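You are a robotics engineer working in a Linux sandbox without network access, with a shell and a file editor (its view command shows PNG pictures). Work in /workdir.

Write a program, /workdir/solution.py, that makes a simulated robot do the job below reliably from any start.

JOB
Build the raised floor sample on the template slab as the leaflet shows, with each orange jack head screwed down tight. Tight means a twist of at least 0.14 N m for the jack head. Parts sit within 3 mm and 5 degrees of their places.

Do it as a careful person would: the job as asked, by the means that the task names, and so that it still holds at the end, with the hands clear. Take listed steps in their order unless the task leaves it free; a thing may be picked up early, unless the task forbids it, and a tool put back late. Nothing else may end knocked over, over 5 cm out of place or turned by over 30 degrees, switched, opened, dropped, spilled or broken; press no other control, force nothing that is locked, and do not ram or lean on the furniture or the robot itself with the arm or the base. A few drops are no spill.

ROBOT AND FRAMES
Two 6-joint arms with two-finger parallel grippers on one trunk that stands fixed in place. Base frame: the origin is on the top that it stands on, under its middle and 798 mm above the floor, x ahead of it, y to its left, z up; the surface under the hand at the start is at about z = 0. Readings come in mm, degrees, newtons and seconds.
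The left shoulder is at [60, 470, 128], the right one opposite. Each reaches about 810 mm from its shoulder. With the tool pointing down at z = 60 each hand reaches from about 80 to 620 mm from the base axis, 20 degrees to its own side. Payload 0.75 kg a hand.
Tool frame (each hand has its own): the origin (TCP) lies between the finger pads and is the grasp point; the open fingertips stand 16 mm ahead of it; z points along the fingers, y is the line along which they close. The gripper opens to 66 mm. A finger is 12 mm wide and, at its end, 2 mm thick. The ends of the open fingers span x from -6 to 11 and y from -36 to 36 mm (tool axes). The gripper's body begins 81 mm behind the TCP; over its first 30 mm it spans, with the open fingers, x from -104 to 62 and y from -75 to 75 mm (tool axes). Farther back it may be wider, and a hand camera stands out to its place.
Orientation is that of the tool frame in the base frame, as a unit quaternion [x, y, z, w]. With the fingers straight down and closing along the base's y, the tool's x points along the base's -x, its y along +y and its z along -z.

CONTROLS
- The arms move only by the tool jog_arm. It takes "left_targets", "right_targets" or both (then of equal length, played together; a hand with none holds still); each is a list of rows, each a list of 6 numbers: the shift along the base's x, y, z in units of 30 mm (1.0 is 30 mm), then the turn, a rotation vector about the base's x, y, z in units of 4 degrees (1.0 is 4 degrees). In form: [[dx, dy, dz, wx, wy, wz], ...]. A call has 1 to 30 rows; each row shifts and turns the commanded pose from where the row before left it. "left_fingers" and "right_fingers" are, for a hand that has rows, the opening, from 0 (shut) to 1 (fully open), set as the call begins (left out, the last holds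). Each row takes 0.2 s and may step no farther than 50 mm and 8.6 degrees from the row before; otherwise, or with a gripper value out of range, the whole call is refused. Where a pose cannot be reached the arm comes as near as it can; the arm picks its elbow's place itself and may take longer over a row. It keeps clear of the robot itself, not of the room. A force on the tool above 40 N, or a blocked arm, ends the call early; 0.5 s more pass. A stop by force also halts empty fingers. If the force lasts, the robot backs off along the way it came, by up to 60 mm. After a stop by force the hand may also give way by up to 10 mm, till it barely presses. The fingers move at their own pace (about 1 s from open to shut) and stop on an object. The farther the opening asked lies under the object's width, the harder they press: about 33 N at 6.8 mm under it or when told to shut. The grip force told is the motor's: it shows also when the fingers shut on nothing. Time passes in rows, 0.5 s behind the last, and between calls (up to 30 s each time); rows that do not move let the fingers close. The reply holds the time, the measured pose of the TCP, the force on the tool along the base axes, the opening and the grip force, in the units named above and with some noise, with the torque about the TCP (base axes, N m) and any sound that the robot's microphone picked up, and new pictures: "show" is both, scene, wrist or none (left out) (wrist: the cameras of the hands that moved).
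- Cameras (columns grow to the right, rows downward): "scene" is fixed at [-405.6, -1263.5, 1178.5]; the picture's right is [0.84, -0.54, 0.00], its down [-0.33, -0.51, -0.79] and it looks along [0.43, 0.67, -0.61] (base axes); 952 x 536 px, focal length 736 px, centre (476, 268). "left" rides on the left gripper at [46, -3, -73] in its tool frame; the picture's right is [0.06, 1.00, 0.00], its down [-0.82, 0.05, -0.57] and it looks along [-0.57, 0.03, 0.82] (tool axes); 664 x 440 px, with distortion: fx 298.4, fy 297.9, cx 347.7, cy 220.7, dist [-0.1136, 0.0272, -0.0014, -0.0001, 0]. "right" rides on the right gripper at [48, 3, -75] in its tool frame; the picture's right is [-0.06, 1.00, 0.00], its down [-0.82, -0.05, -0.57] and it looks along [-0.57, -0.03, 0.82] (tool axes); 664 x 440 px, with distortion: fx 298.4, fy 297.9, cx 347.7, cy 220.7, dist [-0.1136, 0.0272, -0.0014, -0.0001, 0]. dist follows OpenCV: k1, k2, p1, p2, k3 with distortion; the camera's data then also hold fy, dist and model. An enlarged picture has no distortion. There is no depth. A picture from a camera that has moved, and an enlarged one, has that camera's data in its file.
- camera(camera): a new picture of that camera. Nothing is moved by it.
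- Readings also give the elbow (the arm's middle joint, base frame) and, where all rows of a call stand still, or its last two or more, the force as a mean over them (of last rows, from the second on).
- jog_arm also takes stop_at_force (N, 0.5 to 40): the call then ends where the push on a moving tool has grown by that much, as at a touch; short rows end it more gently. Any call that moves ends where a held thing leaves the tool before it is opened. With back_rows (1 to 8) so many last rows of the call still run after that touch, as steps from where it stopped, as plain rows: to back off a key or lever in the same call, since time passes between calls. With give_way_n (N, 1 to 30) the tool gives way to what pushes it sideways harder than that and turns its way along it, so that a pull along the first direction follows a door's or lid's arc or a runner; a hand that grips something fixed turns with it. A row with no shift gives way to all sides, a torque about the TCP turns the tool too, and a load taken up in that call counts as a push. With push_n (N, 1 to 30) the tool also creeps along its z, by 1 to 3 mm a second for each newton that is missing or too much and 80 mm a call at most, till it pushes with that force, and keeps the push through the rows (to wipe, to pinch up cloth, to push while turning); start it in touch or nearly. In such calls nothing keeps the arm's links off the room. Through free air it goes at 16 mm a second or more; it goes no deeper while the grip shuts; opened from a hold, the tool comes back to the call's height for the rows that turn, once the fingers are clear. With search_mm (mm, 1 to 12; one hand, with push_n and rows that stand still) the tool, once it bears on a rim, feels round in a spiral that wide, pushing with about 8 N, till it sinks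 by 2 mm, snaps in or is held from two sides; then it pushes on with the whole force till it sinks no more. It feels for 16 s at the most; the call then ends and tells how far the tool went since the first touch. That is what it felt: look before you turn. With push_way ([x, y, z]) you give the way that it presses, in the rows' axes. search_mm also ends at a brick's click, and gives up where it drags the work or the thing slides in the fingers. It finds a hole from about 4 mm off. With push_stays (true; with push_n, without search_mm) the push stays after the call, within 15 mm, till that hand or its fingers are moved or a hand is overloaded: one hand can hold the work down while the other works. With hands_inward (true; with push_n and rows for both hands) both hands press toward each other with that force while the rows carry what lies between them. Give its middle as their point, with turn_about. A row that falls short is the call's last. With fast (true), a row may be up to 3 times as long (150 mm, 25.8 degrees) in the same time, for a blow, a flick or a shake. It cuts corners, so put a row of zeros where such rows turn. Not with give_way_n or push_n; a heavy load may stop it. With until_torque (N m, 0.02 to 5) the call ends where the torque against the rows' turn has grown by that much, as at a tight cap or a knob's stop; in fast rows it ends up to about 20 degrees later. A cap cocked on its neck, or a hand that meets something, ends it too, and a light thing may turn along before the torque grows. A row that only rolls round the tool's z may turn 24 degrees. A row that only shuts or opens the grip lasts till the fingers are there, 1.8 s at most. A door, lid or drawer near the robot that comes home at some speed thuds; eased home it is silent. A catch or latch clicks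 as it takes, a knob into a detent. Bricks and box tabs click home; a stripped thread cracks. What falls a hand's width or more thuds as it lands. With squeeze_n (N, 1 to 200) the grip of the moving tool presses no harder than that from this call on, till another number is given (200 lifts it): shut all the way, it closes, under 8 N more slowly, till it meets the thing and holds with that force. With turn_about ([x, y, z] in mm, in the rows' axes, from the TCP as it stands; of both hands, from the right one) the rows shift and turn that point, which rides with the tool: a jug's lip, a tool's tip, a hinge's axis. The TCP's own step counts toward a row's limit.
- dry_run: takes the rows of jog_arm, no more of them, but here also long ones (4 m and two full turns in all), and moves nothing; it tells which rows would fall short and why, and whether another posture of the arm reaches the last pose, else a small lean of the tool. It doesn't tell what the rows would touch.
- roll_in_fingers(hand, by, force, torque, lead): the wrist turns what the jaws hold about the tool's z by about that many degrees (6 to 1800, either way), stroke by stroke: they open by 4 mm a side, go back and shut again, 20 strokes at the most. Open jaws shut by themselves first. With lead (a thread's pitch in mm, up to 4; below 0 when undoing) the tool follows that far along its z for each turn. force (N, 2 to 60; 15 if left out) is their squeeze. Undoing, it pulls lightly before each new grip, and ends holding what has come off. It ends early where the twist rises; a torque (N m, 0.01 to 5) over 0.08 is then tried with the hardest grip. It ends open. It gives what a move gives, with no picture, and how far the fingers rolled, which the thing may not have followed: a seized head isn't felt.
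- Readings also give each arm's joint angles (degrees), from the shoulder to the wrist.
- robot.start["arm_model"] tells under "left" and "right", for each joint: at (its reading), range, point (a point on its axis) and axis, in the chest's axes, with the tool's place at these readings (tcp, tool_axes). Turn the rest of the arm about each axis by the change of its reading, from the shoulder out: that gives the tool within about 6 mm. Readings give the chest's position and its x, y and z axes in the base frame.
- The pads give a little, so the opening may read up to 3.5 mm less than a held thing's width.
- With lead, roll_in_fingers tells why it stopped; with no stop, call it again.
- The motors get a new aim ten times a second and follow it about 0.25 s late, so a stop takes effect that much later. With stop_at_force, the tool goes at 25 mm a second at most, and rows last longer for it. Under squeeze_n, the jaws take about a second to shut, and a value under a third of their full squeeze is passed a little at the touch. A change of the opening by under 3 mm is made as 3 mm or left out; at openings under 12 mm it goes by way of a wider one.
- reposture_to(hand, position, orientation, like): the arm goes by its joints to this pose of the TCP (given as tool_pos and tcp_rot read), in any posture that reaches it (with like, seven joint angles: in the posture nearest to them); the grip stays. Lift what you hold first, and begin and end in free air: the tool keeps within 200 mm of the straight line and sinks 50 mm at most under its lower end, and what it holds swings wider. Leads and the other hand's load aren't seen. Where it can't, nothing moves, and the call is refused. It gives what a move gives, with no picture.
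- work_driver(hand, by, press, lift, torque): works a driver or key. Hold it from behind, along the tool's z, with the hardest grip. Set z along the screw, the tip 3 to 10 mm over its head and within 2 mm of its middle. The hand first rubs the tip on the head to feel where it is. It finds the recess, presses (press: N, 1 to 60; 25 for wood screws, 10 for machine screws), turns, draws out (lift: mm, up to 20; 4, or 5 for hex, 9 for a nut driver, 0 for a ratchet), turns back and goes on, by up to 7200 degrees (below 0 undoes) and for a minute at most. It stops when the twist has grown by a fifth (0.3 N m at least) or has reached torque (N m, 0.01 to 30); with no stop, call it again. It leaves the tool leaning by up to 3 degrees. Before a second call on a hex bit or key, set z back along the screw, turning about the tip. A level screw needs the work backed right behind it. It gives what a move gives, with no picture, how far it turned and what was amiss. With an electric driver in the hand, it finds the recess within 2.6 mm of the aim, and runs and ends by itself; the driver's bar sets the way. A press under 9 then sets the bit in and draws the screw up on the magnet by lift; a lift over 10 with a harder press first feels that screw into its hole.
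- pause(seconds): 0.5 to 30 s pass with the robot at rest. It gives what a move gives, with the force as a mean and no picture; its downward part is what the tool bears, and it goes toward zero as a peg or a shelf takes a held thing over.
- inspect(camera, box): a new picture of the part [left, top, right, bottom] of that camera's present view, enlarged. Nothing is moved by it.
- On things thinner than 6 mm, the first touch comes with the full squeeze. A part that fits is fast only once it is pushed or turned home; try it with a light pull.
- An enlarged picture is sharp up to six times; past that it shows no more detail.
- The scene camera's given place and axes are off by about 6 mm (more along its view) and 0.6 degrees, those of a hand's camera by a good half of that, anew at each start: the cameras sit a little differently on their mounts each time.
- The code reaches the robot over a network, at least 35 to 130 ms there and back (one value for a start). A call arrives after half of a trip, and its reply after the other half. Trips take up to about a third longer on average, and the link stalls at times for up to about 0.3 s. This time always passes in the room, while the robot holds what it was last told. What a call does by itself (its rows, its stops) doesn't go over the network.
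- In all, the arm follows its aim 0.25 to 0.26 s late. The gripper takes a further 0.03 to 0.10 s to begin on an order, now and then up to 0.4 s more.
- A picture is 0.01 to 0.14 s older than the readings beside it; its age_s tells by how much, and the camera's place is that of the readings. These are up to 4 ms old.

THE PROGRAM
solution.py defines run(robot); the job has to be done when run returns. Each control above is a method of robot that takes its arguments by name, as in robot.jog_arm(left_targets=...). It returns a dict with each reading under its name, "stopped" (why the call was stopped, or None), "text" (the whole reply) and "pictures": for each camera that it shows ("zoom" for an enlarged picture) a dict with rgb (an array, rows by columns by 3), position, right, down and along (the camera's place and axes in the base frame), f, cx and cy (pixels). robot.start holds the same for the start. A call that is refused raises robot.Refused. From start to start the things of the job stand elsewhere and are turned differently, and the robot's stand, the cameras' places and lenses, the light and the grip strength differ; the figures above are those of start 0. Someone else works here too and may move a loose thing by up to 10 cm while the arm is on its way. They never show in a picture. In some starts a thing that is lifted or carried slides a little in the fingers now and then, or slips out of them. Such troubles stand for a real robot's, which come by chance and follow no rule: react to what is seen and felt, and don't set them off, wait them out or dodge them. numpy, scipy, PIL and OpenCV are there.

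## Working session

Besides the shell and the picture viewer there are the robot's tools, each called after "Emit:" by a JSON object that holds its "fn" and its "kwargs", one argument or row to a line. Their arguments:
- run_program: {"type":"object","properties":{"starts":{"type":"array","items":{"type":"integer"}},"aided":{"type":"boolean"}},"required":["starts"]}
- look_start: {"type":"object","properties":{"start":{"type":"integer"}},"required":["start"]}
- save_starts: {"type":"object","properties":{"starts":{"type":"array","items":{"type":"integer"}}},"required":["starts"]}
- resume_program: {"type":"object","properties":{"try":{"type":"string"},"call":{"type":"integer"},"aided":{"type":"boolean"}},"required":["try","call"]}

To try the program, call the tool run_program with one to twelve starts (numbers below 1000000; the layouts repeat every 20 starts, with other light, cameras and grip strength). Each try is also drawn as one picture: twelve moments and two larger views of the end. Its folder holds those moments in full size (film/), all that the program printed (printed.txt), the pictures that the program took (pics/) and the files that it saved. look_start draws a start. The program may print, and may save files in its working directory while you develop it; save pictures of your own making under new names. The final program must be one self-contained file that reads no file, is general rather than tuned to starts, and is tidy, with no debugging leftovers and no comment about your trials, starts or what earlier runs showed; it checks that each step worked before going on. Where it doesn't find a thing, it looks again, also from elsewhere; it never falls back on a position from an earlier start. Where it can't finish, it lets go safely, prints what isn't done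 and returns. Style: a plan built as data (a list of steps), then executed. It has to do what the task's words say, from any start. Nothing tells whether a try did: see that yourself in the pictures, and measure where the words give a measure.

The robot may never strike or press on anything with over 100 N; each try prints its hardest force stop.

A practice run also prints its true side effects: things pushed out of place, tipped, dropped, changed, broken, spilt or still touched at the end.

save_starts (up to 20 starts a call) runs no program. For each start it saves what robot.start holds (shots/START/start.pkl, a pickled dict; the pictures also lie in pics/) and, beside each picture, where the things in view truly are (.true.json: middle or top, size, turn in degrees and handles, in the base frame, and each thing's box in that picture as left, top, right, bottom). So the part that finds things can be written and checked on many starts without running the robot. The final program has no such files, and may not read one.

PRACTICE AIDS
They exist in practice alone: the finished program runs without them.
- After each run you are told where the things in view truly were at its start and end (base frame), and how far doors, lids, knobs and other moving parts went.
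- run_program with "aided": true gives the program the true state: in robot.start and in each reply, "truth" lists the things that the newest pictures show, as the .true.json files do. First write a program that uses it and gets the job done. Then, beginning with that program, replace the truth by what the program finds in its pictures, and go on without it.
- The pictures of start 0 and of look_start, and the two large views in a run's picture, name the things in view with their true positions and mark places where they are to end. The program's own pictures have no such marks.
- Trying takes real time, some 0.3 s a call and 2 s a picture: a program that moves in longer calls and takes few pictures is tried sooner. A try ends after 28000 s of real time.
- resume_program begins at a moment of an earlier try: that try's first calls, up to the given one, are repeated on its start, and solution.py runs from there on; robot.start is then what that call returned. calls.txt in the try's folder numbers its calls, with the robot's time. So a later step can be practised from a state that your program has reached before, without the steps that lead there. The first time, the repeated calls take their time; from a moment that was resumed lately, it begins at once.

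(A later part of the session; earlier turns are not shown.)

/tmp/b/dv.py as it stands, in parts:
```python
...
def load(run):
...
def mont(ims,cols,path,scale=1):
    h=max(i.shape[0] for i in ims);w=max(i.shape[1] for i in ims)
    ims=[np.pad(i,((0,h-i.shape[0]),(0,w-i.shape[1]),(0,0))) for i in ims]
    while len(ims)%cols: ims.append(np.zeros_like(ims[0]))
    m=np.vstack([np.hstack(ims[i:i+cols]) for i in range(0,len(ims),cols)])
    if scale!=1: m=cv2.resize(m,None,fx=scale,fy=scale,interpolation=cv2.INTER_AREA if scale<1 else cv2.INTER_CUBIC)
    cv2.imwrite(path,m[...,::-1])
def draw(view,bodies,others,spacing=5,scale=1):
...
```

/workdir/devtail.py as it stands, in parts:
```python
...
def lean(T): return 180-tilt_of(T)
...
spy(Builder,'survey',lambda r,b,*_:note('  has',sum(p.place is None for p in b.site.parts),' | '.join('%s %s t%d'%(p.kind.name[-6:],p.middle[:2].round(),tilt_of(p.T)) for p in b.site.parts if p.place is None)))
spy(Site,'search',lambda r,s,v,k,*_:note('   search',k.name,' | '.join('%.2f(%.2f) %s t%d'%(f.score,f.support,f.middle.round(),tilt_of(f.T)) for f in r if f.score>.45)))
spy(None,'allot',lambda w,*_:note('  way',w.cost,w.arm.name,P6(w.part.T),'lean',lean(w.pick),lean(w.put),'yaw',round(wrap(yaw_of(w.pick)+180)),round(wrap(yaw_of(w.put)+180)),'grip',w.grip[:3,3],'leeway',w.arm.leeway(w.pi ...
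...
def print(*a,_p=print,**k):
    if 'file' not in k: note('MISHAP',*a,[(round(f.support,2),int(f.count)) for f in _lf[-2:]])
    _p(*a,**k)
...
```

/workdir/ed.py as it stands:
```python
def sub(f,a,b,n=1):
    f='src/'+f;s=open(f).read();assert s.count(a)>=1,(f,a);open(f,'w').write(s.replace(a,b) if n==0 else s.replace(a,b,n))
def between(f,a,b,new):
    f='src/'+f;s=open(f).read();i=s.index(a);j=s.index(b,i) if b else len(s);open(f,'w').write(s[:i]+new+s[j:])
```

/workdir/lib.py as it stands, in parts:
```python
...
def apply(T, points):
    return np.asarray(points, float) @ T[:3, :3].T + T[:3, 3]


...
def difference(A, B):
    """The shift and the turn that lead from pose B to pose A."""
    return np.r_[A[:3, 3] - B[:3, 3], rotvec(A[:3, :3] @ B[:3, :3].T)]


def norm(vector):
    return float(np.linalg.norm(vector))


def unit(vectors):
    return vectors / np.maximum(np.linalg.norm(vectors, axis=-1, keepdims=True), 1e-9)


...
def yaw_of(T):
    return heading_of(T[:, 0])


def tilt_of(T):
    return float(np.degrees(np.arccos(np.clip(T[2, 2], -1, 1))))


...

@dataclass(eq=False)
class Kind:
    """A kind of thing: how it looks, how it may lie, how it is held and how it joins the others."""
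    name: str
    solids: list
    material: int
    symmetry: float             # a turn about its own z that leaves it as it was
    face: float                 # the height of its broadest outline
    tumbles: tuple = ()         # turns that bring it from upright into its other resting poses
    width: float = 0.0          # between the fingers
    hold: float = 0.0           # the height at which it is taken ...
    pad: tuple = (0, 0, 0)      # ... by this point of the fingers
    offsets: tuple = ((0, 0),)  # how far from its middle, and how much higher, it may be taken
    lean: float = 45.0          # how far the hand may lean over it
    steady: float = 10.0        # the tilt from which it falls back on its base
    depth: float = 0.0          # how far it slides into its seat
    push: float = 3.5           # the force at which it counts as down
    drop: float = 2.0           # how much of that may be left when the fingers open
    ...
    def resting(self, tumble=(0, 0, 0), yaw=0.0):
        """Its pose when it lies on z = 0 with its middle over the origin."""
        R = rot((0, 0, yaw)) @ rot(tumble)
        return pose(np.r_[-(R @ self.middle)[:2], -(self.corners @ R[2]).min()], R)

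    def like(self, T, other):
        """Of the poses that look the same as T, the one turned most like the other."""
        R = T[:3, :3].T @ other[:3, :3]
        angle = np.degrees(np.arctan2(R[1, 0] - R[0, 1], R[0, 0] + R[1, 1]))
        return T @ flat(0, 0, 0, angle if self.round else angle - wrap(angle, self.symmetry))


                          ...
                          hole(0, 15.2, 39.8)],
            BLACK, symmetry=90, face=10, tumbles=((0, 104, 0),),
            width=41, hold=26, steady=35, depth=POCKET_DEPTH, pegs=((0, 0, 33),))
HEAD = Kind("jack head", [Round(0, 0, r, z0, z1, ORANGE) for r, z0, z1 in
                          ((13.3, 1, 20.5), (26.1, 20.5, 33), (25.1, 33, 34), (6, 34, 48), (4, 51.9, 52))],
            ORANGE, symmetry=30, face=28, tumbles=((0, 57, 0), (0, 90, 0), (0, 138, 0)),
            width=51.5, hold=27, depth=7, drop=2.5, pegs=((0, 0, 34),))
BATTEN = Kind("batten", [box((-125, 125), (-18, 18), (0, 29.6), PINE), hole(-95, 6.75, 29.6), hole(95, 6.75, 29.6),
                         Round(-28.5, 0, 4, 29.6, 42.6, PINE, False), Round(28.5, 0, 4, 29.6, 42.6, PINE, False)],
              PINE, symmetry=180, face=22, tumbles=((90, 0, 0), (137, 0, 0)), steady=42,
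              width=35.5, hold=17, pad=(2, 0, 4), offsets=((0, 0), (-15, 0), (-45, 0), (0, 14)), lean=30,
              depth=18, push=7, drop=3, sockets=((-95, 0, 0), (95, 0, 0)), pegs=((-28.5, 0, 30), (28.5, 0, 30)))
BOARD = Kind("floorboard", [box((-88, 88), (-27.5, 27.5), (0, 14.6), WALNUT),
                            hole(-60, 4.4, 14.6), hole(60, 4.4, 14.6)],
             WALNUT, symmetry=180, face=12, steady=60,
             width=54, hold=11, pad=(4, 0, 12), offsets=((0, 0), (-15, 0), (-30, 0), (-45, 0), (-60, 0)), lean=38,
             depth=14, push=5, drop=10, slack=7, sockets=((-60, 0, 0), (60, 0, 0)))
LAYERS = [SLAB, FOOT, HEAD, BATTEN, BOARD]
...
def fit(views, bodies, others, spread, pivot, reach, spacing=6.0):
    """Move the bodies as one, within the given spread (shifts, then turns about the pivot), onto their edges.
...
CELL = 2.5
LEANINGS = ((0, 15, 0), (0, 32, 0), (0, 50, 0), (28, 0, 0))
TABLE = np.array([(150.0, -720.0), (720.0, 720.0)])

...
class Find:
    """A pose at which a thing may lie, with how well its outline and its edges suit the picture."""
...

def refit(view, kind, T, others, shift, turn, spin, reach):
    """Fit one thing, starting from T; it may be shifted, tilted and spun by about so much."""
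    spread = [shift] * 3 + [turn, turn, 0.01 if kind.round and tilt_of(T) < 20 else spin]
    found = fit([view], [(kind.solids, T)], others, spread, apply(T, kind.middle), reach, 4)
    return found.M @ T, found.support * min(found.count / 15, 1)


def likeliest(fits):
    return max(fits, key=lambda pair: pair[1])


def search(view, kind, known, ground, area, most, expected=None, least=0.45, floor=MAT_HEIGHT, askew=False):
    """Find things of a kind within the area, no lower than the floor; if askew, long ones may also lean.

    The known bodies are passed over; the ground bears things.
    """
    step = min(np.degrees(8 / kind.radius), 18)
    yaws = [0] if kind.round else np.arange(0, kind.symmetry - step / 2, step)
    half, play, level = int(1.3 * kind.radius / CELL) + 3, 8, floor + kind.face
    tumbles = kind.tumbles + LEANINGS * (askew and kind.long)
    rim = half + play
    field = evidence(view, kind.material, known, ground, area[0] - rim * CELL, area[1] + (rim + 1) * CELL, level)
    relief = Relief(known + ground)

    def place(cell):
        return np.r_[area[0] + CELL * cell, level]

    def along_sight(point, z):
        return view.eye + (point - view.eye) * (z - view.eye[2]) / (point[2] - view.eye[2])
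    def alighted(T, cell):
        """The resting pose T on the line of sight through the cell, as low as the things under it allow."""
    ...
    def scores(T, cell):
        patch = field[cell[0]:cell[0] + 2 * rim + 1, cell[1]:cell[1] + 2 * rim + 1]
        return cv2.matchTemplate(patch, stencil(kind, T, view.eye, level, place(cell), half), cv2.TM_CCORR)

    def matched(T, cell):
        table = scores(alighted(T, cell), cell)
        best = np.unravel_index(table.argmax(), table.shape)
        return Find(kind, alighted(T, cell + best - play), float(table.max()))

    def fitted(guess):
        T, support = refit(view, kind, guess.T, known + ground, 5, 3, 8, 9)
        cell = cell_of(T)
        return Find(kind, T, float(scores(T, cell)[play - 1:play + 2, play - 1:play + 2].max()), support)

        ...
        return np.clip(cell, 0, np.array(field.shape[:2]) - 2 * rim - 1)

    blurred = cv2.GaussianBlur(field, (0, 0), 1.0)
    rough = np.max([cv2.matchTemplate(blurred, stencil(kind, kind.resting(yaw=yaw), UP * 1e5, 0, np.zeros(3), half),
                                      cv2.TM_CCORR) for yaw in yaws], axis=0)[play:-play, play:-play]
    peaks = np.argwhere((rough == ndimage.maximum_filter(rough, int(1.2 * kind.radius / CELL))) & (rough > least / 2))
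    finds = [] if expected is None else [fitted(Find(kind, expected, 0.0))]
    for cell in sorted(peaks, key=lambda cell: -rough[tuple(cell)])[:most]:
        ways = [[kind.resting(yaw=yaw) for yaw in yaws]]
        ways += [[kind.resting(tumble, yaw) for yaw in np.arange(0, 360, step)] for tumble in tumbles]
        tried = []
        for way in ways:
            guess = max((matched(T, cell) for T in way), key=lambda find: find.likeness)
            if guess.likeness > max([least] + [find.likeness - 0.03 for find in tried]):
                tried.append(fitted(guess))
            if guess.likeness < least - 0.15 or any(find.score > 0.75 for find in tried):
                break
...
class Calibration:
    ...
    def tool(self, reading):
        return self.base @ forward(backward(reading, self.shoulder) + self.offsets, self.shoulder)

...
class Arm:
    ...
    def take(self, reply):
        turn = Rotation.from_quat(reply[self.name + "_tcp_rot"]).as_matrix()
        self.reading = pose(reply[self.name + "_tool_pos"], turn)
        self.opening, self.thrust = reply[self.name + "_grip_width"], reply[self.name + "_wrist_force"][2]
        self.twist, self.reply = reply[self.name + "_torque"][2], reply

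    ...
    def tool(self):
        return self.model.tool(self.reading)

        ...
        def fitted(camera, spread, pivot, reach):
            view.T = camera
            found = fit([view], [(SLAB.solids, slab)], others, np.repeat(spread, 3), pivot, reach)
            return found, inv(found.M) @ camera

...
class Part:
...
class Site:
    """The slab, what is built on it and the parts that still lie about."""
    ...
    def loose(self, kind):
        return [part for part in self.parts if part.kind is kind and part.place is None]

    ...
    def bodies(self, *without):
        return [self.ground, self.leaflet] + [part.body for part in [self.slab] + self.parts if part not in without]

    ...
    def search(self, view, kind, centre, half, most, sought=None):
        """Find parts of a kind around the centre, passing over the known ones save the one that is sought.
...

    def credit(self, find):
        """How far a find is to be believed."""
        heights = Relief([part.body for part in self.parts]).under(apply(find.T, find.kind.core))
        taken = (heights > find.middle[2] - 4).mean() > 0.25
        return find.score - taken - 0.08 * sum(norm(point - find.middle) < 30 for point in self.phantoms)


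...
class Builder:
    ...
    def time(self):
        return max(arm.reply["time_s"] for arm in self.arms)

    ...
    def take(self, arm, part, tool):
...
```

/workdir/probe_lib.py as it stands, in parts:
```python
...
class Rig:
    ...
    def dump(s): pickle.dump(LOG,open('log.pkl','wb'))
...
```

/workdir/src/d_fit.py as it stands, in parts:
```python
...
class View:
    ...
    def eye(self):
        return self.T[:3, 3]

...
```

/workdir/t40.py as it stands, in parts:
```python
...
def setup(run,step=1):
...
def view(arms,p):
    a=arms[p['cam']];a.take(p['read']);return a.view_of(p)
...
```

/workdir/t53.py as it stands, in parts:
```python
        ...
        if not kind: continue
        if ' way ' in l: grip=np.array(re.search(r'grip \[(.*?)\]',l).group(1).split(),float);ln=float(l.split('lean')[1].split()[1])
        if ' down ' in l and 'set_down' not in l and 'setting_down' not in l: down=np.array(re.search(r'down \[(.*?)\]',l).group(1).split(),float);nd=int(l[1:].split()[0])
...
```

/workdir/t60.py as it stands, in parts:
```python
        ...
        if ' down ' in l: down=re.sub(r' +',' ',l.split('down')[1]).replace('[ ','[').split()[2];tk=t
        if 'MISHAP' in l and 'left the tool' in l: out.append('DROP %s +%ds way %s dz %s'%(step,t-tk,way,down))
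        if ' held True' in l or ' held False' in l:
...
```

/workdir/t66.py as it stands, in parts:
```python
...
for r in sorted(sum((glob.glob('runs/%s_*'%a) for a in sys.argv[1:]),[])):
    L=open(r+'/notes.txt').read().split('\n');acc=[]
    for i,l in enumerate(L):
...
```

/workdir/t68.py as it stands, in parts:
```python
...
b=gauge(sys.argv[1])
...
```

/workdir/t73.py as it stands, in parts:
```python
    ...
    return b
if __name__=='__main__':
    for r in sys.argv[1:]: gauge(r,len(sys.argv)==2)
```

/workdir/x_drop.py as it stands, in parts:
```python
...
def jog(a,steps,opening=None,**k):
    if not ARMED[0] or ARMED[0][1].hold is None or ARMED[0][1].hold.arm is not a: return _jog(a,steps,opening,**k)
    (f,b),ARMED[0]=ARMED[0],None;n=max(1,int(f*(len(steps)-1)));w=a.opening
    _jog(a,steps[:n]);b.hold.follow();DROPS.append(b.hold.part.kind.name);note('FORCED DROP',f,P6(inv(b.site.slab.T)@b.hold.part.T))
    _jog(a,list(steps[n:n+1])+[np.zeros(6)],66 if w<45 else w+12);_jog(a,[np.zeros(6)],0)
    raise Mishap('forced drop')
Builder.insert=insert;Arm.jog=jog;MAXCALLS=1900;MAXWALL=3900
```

```bash
cd /workdir && cat > t77.py <<'EOF'
# cache of dropped-part cases: every refind after a drop in the logged runs, with the site as it was
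import re,sys;from t40 import *
cases=[]
for run in sorted(glob.glob('runs/01[789]_*')):
    N=open(run+'/notes.txt').read().split('\n');step=0;S=None;drop=None;way=None
    for i,l in enumerate(N):
        m=re.match(r'\[(\d+) .*?\] (.*)',l)
        if not m: continue
        c,t=int(m[1]),m[2]
        if t.startswith('STEP'): step=int(t.split()[1]);kind=[k for k in LAYERS if k.name in t][0];first=None
        if t.startswith('  way') and first is None: first=np.array([float(x) for x in re.search(r'\[(.*?)\]',t)[1].split()])
        if 'forced drop' in t or ('MISHAP' in t and 'left the tool' in t): drop=c
        if t.strip()=='refind' and drop and c-drop<6:
            if S is None: L,P,S,arms,site=setup(run,step)
            _,_,_,arms,site=setup(run,step) if True else None
            ps=[p for p in P if c<p['n']<=c+4][:2]
            vs=[view(arms,p) for p in ps];vs=[v for v in vs if v.eye[2]>300]
            lo=site.loose(kind)
            if lo: site.parts.remove(min(lo,key=lambda p:norm(p.T[:2,3]-first[:2])))
            nxt=[x for x in N[i+1:i+5] if 'search' in x or 'MISHAP' in x]
            a=arms[ps[0]['cam']];a.take(ps[0]['read']);centre=a.tool[:3,3]+unit(-a.tool[:3,0]*(1,1,0))*35
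            cases.append(dict(name='%s@%d'%(run[5:].replace('_start','/'),c),kind=LAYERS.index(kind),views=vs,centre=centre*(1,1,0)+(0,0,40),ground=site.ground[1],slab=site.slab.T,parts=[(LAYERS.index(p.kind),p.T,p.place) for p in site.parts]))
            print(len(cases)-1,cases[-1]['name'],kind.name,len(vs),' || '.join(x.split('] ',1)[1].strip()[:70] for x in nxt)[:170],flush=True);drop=None
pickle.dump(cases,open('drops.pkl','wb'))
EOF
OMP_NUM_THREADS=1 python3 t77.py
```

```text
0 017/70@721 floorboard 1 search floorboard 0.84(0.82) [532.  70.  18.] t0 | 0.84(0.81) [533.  7 || search floorboard 0.73(0.84) [534.  70.  17.] t0 | 0.73(0.84) [534.  7
1 017/74@742 floorboard 1 search floorboard 0.83(0.79) [ 541. -151.   16.] t0 | 0.83(0.79) [ 541 || search floorboard 0.78(0.85) [ 542. -151.   16.] t0 | 0.78(0.85) [ 542
2 018/63@669 batten 1 search batten 0.81(0.83) [ 300. -225.   31.] t0 | 0.81(0.82) [ 300. -2 || search batten 0.71(0.87) [ 300. -224.   31.] t0 | 0.71(0.87) [ 300. -2
3 018/63@720 batten 1 search batten 0.85(0.84) [345. 184.  30.] t1 | 0.85(0.84) [345. 184.   || search batten 0.70(0.85) [345. 184.  31.] t0 | 0.70(0.85) [345. 184.  
4 018/73@660 floorboard 2 search floorboard || search floorboard || MISHAP a floorboard isn't where it was [(0.06, 3), (0.11, 5)] || search floorboard
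5 018/75@725 floorboard 1 search floorboard 0.85(0.86) [ 521. -131.   16.] t0 | 0.85(0.86) [ 521 || search floorboard 0.80(0.86) [ 521. -131.   16.] t0 | 0.80(0.86) [ 521
6 018/75@739 floorboard 1 search floorboard 0.86(0.86) [ 523. -131.   17.] t0 | 0.86(0.86) [ 523 || search floorboard 0.65(0.84) [ 522. -131.   16.] t0 | 0.65(0.84) [ 522
7 018/76@102 jack foot 1 search jack foot 0.81(0.79) [276. 427.  20.] t6 || search jack foot 0.80(0.79) [275. 427.  25.] t7 | 0.80(0.79) [275. 427
8 018/76@631 batten 1 search batten 0.85(0.85) [ 342. -235.   31.] t0 | 0.85(0.84) [ 343. -2 || search batten 0.71(0.86) [ 343. -235.   31.] t0 | 0.71(0.86) [ 344. -2
9 018/76@645 batten 1 search batten 0.83(0.87) [ 336. -241.   30.] t2 || search batten 0.71(0.86) [ 337. -241.   31.] t0 | 0.57(0.58) [ 384. -2
10 019/100@180 jack foot 1 search jack foot 0.58(0.77) [ 291. -130.   51.] t5 || search jack foot 0.64(0.74) [ 291. -130.   52.] t6 | 0.59(0.64) [ 292.
11 019/100@674 batten 1 search batten 0.62(0.81) [ 409. -293.   25.] t88 || search batten 0.69(0.75) [ 439. -289.   14.] t1 | 0.66(0.86) [ 408. -2
12 019/100@715 batten 1 search batten 0.50(0.80) [ 349. -117.   57.] t0 || search batten 0.59(0.83) [ 349. -117.   56.] t0 | 0.60(0.83) [ 349. -1
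13 019/100@770 batten 1 search batten 0.82(0.85) [323. 151.  31.] t0 || search batten 0.69(0.87) [323. 150.  31.] t0 | 0.53(0.51) [248. 133.  
14 019/100@892 floorboard 1 search floorboard 0.77(0.83) [ 508. -165.   17.] t0 || search floorboard 0.72(0.86) [ 509. -164.   16.] t0 | 0.72(0.86) [ 509
15 019/100@908 floorboard 1 search floorboard 0.47(0.44) [310. -61. 130.] t1 | 0.46(0.42) [341. -6 || search floorboard 0.63(0.71) [317. -67. 132.] t7 | 0.45(0.36) [ 351. -
16 019/100@926 floorboard 2 search floorboard 0.55(0.57) [329. -73. 101.] t45 | 0.55(0.58) [328. - || search floorboard 0.64(0.74) [332. -75. 102.] t42 | 0.64(0.74) [332. - || search floorboard 0.66
17 019/102@75 jack foot 2 search jack foot || search jack foot || MISHAP a jack foot isn't where it was [(0.47, 24), (0.19, 13)] || search jack foot
18 019/103@324 jack head 2 search jack head || search jack head || MISHAP a jack head isn't where it was [(0.14, 5), (0.16, 6)] || search jack head
19 019/103@385 jack head 2 search jack head 0.73(0.79) [366.  28.  61.] t54 | 0.72(0.79) [366.  2 || search jack head || search jack head || search jack head
20 019/105@206 jack head 1 search jack head 0.69(0.71) [ 343. -291.   38.] t55 || search jack head 0.70(0.76) [ 343. -291.   38.] t55 | 0.69(0.75) [ 343
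21 019/105@243 jack head 1 search jack head 0.72(0.78) [ 461. -213.   38.] t0 | 0.70(0.77) [ 458. || search jack head 0.84(0.79) [ 351. -339.   38.] t0 | 0.84(0.79) [ 351.
22 019/105@776 floorboard 2 search floorboard || search floorboard || MISHAP a floorboard isn't where it was [(0.32, 10), (0.21, 16)] || search floorboard
23 019/110@75 jack foot 2 search jack foot || search jack foot 0.46(0.50) [466. 226.  38.] t102 || MISHAP a jack foot isn't where it was [(0.18, 13), (0.15, 5)] || search jack foot
24 019/110@135 jack foot 2 search jack foot 0.68(0.70) [449. 210.  28.] t0 || search jack foot || search jack foot || search jack foot
25 019/110@221 jack foot 2 search jack foot || search jack foot || MISHAP a jack foot isn't where it was [(0.29, 17), (0.26, 13)] || search jack foot
26 019/111@297 jack head 1 search jack head 0.59(0.72) [ 295. -200.   51.] t1 || search jack head 0.51(0.74) [ 295. -198.   47.] t4
27 019/111@312 jack head 1 search jack head 0.47(0.58) [ 299. -199.   47.] t91 | 0.53(0.70) [ 296 || search jack head 0.51(0.64) [ 299. -199.   49.] t82 | 0.50(0.64) [ 299
28 019/111@326 jack head 1 search jack head 0.51(0.68) [ 296. -204.   34.] t0 || search jack head
29 019/112@104 jack foot 1 search jack foot 0.50(0.56) [363.  80.  48.] t1 | 0.54(0.67) [360.  83 || search jack foot 0.53(0.63) [361.  83.  58.] t4 | 0.52(0.63) [361.  83
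30 019/112@176 jack foot 1 search jack foot 0.62(0.69) [ 288. -204.   51.] t0 | 0.64(0.68) [ 288. || search jack foot 0.63(0.64) [ 288. -205.   54.] t0 | 0.63(0.64) [ 288.
31 019/112@592 jack head 1 search jack head 0.62(0.80) [291.  81.  51.] t0 || search jack head 0.63(0.78) [293.  80.  47.] t4 | 0.62(0.76) [293.  80
32 019/112@708 batten 1 search batten 0.79(0.85) [ 354. -256.   33.] t1 | 0.73(0.77) [ 347. -2 || search batten 0.66(0.85) [ 354. -255.   32.] t0 | 0.53(0.61) [ 434. -2
33 019/112@795 floorboard 1 search floorboard 0.57(0.58) [357. -53.  59.] t0 | 0.53(0.48) [352. -4 || search floorboard 0.63(0.67) [349. -17. 129.] t5 | 0.56(0.51) [356. -2
34 019/112@812 floorboard 2 search floorboard || search floorboard 0.54(0.61) [245. -67.  92.] t55 || MISHAP a floorboard isn't where it was [(0.29, 37), (0.26, 33)] || search floorboard
35 019/113@77 jack foot 1 search jack foot 0.77(0.78) [376. 173.  28.] t0 || search jack foot 0.75(0.75) [376. 173.  29.] t0 | 0.75(0.75) [376. 173
36 019/113@92 jack foot 2 search jack foot 0.52(0.59) [398.  24.  54.] t3 || search jack foot 0.46(0.49) [398.  20.  49.] t1 | 0.54(0.63) [397.  24 || MISHAP a jack foot isn't where it was [(0.39,
37 019/113@823 jack foot 2 search jack foot || search jack foot || MISHAP a jack foot isn't where it was [(0.27, 9), (0.34, 14)] || search jack foot
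38 019/114@75 jack foot 1 search jack foot 0.59(0.72) [423.  60.  50.] t0 | 0.58(0.70) [423.  60 || search jack foot 0.62(0.76) [423.  61.  55.] t0 | 0.59(0.76) [423.  61
39 019/114@712 batten 1 search batten 0.74(0.83) [382. 159.  31.] t0 || search batten 0.65(0.84) [382. 160.  31.] t0 | 0.65(0.84) [383. 160.  
40 019/114@728 batten 2 search batten || search batten || MISHAP a batten isn't where it was [(0.19, 13), (0.22, 21)] || search batten
41 019/117@99 jack foot 2 search jack foot 0.47(0.37) [312. 132.  33.] t1 || search jack foot 0.51(0.50) [305. 122.  30.] t3 || MISHAP a jack foot isn't where it was [(0.2, 11), (0.31, 17)] || sea
42 019/118@335 jack head 1 search jack head 0.82(0.80) [ 267. -422.   33.] t0 || search jack head 0.75(0.78) [ 266. -422.   34.] t140 | 0.72(0.65) [ 26
43 019/118@398 jack head 1 search jack head 0.54(0.67) [ 300. -201.   37.] t84 | 0.47(0.65) [ 295 || search jack head 0.53(0.73) [ 299. -203.   46.] t77 | 0.51(0.69) [ 299
44 019/118@808 batten 2 search batten 0.52(0.79) [ 373. -153.   55.] t90
```

```bash
cd /workdir && cp -r src src_020a && python3 - <<'EOF'
from ed import *
sub('d_search.py','''LEANINGS = ((0, 15, 0), (0, 32, 0), (0, 50, 0), (28, 0, 0))
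TABLE = np.array([(150.0, -720.0), (720.0, 720.0)])''','''TABLE = np.array([(0.0, -720.0), (720.0, 720.0)])''')
between('d_search.py','def refit(','def likeliest','''def refit(views, kind, T, others, shift, turn, spin, reach):
    """Fit one thing, starting from T; it may be shifted, tilted and spun by about so much."""
    spread = [shift] * 3 + [turn, turn, 0.01 if kind.round and tilt_of(T) < 20 else spin]
    found = fit(views, [(kind.solids, T)], others, spread, apply(T, kind.middle), reach, 4)
    return found.M @ T, found.support * min(found.count / 15, 1)


''')
sub('d_search.py','if askew, long ones may also lean.','if askew, they may also lean on others.')
sub('d_search.py','''    tumbles = kind.tumbles + LEANINGS * (askew and kind.long)
''','')
sub('d_search.py','''refit(view, kind, guess.T, known + ground, 5, 3, 8, 9)''','''refit([view], kind, guess.T, known + ground, *((10, 7, 10, 11) if askew else (5, 3, 8, 9)))''')
between('d_search.py','        ways = [[kind.resting(yaw=yaw)',None,'''        guesses = [matched(cell, (0, 0, 0), yaws)]
        if guesses[0].likeness < least - 0.15:
            continue
        tried = [fitted(guess) for guess in guesses if guess.likeness > least]
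        if not any(find.score > 0.75 for find in tried):
            around = yaw_of(guesses[0].T) + np.arange(-28, 29, 4)
            around = np.r_[around, around + 180] if kind.long else np.arange(0, 360, step)
            guesses += [matched(cell, tumble, around) for tumble in kind.tumbles + kind.leanings * askew]
            best = sorted(guesses, key=lambda guess: -guess.likeness)[:3]
            tried += [fitted(guess) for guess in best if guess is not guesses[0]
                      and guess.likeness > max(least, best[0].likeness - (0.08 if askew else 0.03))]
        finds += sorted(tried, key=lambda find: -find.score)[:3 if askew else 1]
    return sorted(finds, key=lambda find: -find.score)
''')
between('d_search.py','    def matched(','    def fitted(','''    def matched(cell, tumble, yaws):
        """The best match near the cell for a way of lying."""
        table = np.array([scores(alighted(kind.resting(tumble, yaw), cell), cell) for yaw in yaws])
        best, *offset = np.unravel_index(table.argmax(), table.shape)
        return Find(kind, alighted(kind.resting(tumble, yaws[best]), cell + offset - play), float(table.max()))

''')
sub('d_search.py','@dataclass\nclass Find','@dataclass(eq=False)\nclass Find')
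sub('c_parts.py','''    width: float = 0.0 ''','''    leanings: tuple = ()        # ... and into those that it may come to after a fall
    width: float = 0.0 ''')
sub('c_parts.py','''tumbles=((0, 104, 0),),
''','''tumbles=((0, 104, 0),),
            leanings=((0, 25, 0), (18, 18, 0), (0, 50, 0), (35, 35, 0), (0, 75, 0), (0, 180, 0)),
''')
sub('c_parts.py','''(0, 138, 0)),
''','''(0, 138, 0)),
            leanings=((0, 25, 0), (0, 180, 0)),
''')
sub('c_parts.py','''(137, 0, 0)), steady=42,
''','''(137, 0, 0)), steady=42,
              leanings=((0, 15, 0), (0, 32, 0), (0, 50, 0), (28, 0, 0)),
''')
sub('c_parts.py','''face=12, steady=60,
''','''face=12, steady=60,
             leanings=((0, 15, 0), (0, 32, 0), (0, 50, 0), (0, 65, 0), (28, 0, 0), (55, 0, 0), (30, 35, 0)),
''')
sub('h_job.py','refit(view,','refit([view],',0)
sub('f_site.py','''    def credit(self, find):''','''    def confirm(self, views, finds, sought=None):
        """The likeliest of the finds, each fitted anew in all the views at once."""
        others, distinct = self.bodies(sought), []
        for find in sorted(finds, key=lambda find: -find.score):
            if len(distinct) < 8 and all(norm(difference(find.kind.like(find.T, other.T), other.T)) > 12
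                                         for other in distinct):
                distinct.append(find)
        fits = [refit(views, find.kind, find.T, others, 15, 8, 10, 14) for find in distinct]
        return sorted((Find(find.kind, T, find.likeness, support) for find, (T, support) in zip(distinct, fits)),
                      key=lambda find: -find.score)

    def credit(self, find):''')
EOF
./build.sh; cat > t78.py <<'EOF'
import sys,pickle,time,dv,cv2,numpy as np
from lib import *
np.set_printoptions(suppress=True,precision=0,linewidth=220)
C=pickle.load(open('drops.pkl','rb'))
def site_of(c):
    s=Site(c['ground']);s.slab.T=c['slab'];s.parts=[Part(LAYERS[k],T,place=p) for k,T,p in c['parts']];s.failures=[np.eye(4)];return s
def show(fs,n=4): return ' | '.join('%.2f(%.2f) %s t%d'%(f.score,f.support,f.middle,tilt_of(f.T)) for f in sorted(fs,key=lambda f:-f.score)[:n])
if __name__=='__main__':
  ims=[]
  for i in map(int,sys.argv[1].split(',')):
    c=C[i];s=site_of(c);k=LAYERS[c['kind']];F=[];t=time.time();print(i,c['name'],k.name)
    for v in c['views']:
        fs=s.search(v,k,c['centre'],230,3);F+=fs;print('    ',show(fs))
    t1=time.time();R=s.confirm(c['views'],F);print('  =>',show(R),'%.0f+%.0fs'%(t1-t,time.time()-t1),flush=True)
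    for v in c['views']:
        im=dv.draw(v,[(k.solids,R[0].T)],s.bodies(),3) if R else v.image.astype(np.uint8);cv2.putText(im,str(i),(5,20),0,.7,(255,255,0),2);ims.append(im)
  dv.mont(ims,4,sys.argv[2],.75)
EOF
export OMP_NUM_THREADS=1; python3 t78.py 17,23,24,25,36,37,41,19 v_a.png > o1.txt & python3 t78.py 4,16,22,34,40,44,18 v_b.png > o2.txt; wait; cat o1.txt o2.txt
```

```text
17 019/102@75 jack foot
     0.57(0.47) [388. 235.  31.] t2 | 0.57(0.45) [379. 231.  39.] t22 | 0.54(0.40) [376. 233.  48.] t23 | 0.34(0.26) [431. 109.  51.] t6
     0.59(0.54) [387. 235.  31.] t0 | 0.54(0.39) [394. 203.  34.] t3 | 0.51(0.40) [395. 206.  43.] t20 | 0.49(0.29) [394. 214.  55.] t21
  => 0.57(0.45) [395. 207.  64.] t13 | 0.57(0.50) [387. 235.  30.] t0 | 0.52(0.42) [398. 212.  60.] t27 | 0.52(0.35) [380. 237.  19.] t25 5+0s
23 019/110@75 jack foot
     0.62(0.66) [467. 226.  41.] t54 | 0.62(0.64) [516. 237.  23.] t0 | 0.58(0.58) [467. 226.  40.] t64 | 0.50(0.50) [507. 236.  37.] t103
     0.60(0.61) [514. 236.  26.] t0 | 0.49(0.40) [501. 236.  66.] t51 | 0.48(0.33) [507. 233.  43.] t25 | 0.33(0.23) [476. 214.  52.] t48
  => 0.59(0.61) [467. 226.  43.] t55 | 0.52(0.42) [507. 231.  38.] t16 | 0.50(0.40) [519. 234.  17.] t11 | 0.47(0.36) [472. 229.  42.] t15 6+0s
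24 019/110@135 jack foot
     0.68(0.68) [449. 210.  28.] t0 | 0.59(0.51) [516. 176.  40.] t43 | 0.58(0.50) [515. 176.  42.] t44 | 0.56(0.48) [511. 176.  53.] t48
     0.70(0.73) [449. 209.  27.] t0 | 0.58(0.52) [445. 205.  31.] t19 | 0.57(0.50) [515. 176.  43.] t44 | 0.57(0.49) [516. 175.  40.] t43
  => 0.69(0.72) [449. 210.  28.] t0 | 0.60(0.58) [447. 207.  30.] t9 | 0.59(0.50) [515. 176.  42.] t44 | 0.57(0.50) [515. 176.  44.] t44 5+0s
25 019/110@221 jack foot
     0.59(0.56) [ 406. -301.   50.] t25 | 0.56(0.59) [ 410. -302.   37.] t31 | 0.55(0.51) [ 410. -306.   35.] t8 | 0.29(0.31) [238. -98.  59.] t110
     0.52(0.54) [ 410. -302.   41.] t31 | 0.45(0.34) [ 410. -300.   37.] t10 | 0.42(0.38) [ 413. -301.   46.] t31 | 0.31(0.29) [ 388. -298.   35.] t106
  => 0.54(0.54) [ 410. -302.   38.] t31 | 0.53(0.54) [ 410. -302.   38.] t31 | 0.52(0.48) [ 410. -301.   40.] t28 | 0.51(0.44) [ 409. -301.   43.] t24 7+0s
36 019/113@92 jack foot
     0.56(0.51) [393.  30.  64.] t11 | 0.56(0.47) [399.  24.  52.] t3 | 0.56(0.47) [398.  25.  55.] t4 | 0.56(0.48) [393.  29.  64.] t11
     0.63(0.60) [397.  24.  54.] t4 | 0.63(0.61) [397.  24.  55.] t4 | 0.53(0.42) [400.  29.  55.] t11 | 0.51(0.41) [392.  34.  62.] t19
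  => 0.59(0.52) [397.  25.  56.] t4 | 0.57(0.51) [397.  25.  56.] t5 | 0.57(0.51) [397.  25.  57.] t5 | 0.54(0.52) [394.  25.  59.] t7 6+0s
37 019/113@823 jack foot
     0.35(0.43) [ 221. -115.   46.] t103 | 0.31(0.35) [ 367. -289.   64.] t70 | 0.31(0.26) [ 370. -270.   55.] t2 | 0.29(0.27) [ 396. -238.   56.] t28
     0.50(0.74) [ 401. -235.   32.] t174 | 0.46(0.55) [ 404. -242.   59.] t26 | 0.37(0.37) [ 294. -239.   63.] t19 | 0.36(0.25) [ 121. -400.   46.] t75
  => 0.50(0.74) [ 403. -228.   20.] t176 | 0.37(0.27) [ 122. -400.   49.] t77 | 0.37(0.46) [ 373. -293.   42.] t71 | 0.35(0.33) [ 288. -232.   49.] t20 9+0s
41 019/117@99 jack foot
     0.62(0.65) [309. 133.  43.] t27 | 0.59(0.60) [309. 133.  42.] t27 | 0.55(0.61) [311. 132.  37.] t38 | 0.24(0.29) [236.  58.  69.] t84
     0.61(0.63) [310. 132.  38.] t27 | 0.58(0.66) [310. 132.  39.] t39 | 0.51(0.49) [306. 124.  33.] t7 | 0.37(0.47) [270.  -9.  59.] t102
  => 0.60(0.60) [310. 133.  40.] t28 | 0.56(0.62) [310. 132.  39.] t37 | 0.55(0.57) [310. 132.  40.] t25 | 0.37(0.50) [226. -29.  17.] t103 7+0s
19 019/103@385 jack head
     0.73(0.79) [366.  28.  62.] t54 | 0.73(0.79) [366.  28.  62.] t54 | 0.70(0.79) [361.  30.  72.] t53 | 0.67(0.61) [366.  27.  60.] t24
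     
  => 0.73(0.79) [366.  28.  62.] t54 | 0.69(0.67) [372.  21.  40.] t12 | 0.67(0.61) [367.  25.  54.] t27 | 0.67(0.70) [369.  23.  49.] t143 1+0s
4 018/73@660 floorboard
     0.63(0.69) [402. -71. 128.] t17 | 0.62(0.68) [402. -71. 127.] t16 | 0.61(0.68) [402. -71. 128.] t17 | 0.61(0.67) [402. -71. 127.] t16
     0.53(0.71) [401. -71. 128.] t16 | 0.52(0.71) [401. -72. 129.] t17 | 0.52(0.70) [401. -71. 127.] t16 | 0.52(0.70) [401. -71. 127.] t16
  => 0.63(0.69) [401. -72. 129.] t17 | 0.58(0.65) [402. -72. 129.] t16 | 0.51(0.69) [401. -72. 129.] t17 | 0.45(0.49) [400. -71. 122.] t10 18+1s
16 019/100@926 floorboard
     0.61(0.69) [333. -74.  99.] t42 | 0.60(0.68) [332. -75. 102.] t42 | 0.56(0.63) [329. -76. 110.] t44 | 0.51(0.50) [347. -77.  83.] t20
     0.65(0.74) [332. -75. 102.] t42 | 0.64(0.74) [332. -75. 102.] t42 | 0.59(0.62) [330. -74. 101.] t45 | 0.57(0.60) [329. -73. 100.] t46
  => 0.64(0.72) [332. -75. 102.] t42 | 0.51(0.51) [340. -76.  90.] t25 | 0.46(0.62) [331. -75. 101.] t43 | 0.46(0.44) [337. -76.  99.] t25 15+1s
22 019/105@776 floorboard
     0.38(0.35) [202. -37. 109.] t18 | 0.29(0.17) [205. -37.  99.] t27 | 0.28(0.27) [228. -53. 101.] t32 | 0.28(0.17) [203. -31. 140.] t28
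     0.40(0.37) [201. -66. 103.] t11 | 0.40(0.38) [202. -67. 109.] t15 | 0.39(0.38) [201. -73. 125.] t2 | 0.39(0.34) [198. -64. 104.] t25
  => 0.43(0.44) [201. -66. 112.] t20 | 0.43(0.44) [202. -68. 107.] t15 | 0.42(0.52) [219. -55.  77.] t45 | 0.41(0.41) [200. -70. 121.] t7 13+0s
34 019/112@812 floorboard
     0.66(0.73) [248. -63.  86.] t57 | 0.66(0.72) [248. -63.  86.] t57 | 0.58(0.57) [247. -64.  87.] t56 | 0.45(0.37) [242. -63.  83.] t49
     0.62(0.72) [248. -63.  86.] t57 | 0.58(0.63) [250. -63.  88.] t58 | 0.47(0.48) [241. -69.  88.] t51 | 0.44(0.48) [255. -65. 104.] t63
  => 0.66(0.72) [248. -63.  87.] t57 | 0.59(0.72) [248. -63.  87.] t57 | 0.56(0.72) [248. -63.  87.] t57 | 0.54(0.72) [248. -63.  87.] t57 14+1s
40 019/114@728 batten
     
     
  =>  13+0s
44 019/118@808 batten
     0.52(0.79) [ 373. -153.   56.] t90 | 0.41(0.50) [ 365. -153.   61.] t1 | 0.40(0.45) [ 366. -154.   60.] t15
     0.49(0.78) [ 373. -153.   56.] t90
  => 0.52(0.79) [ 373. -153.   55.] t90 | 0.43(0.53) [ 364. -154.   61.] t7 | 0.39(0.44) [ 367. -156.   57.] t13 13+0s
18 019/103@324 jack head
     
     0.58(0.68) [  41. -321.   33.] t78 | 0.47(0.48) [  43. -321.   37.] t57 | 0.42(0.42) [  46. -322.   38.] t2
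  => 0.57(0.66) [  41. -321.   33.] t77 | 0.47(0.48) [  50. -321.   46.] t58 | 0.42(0.42) [  47. -321.   40.] t3 0+0s
```

```bash
cd /workdir && python3 -c "
import cv2,numpy as np
a=cv2.imread('v_a.png');b=cv2.imread('v_b.png');cv2.imwrite('v_c.png',np.vstack([a,b[330:990]]))"
```

```text
(no output)
```

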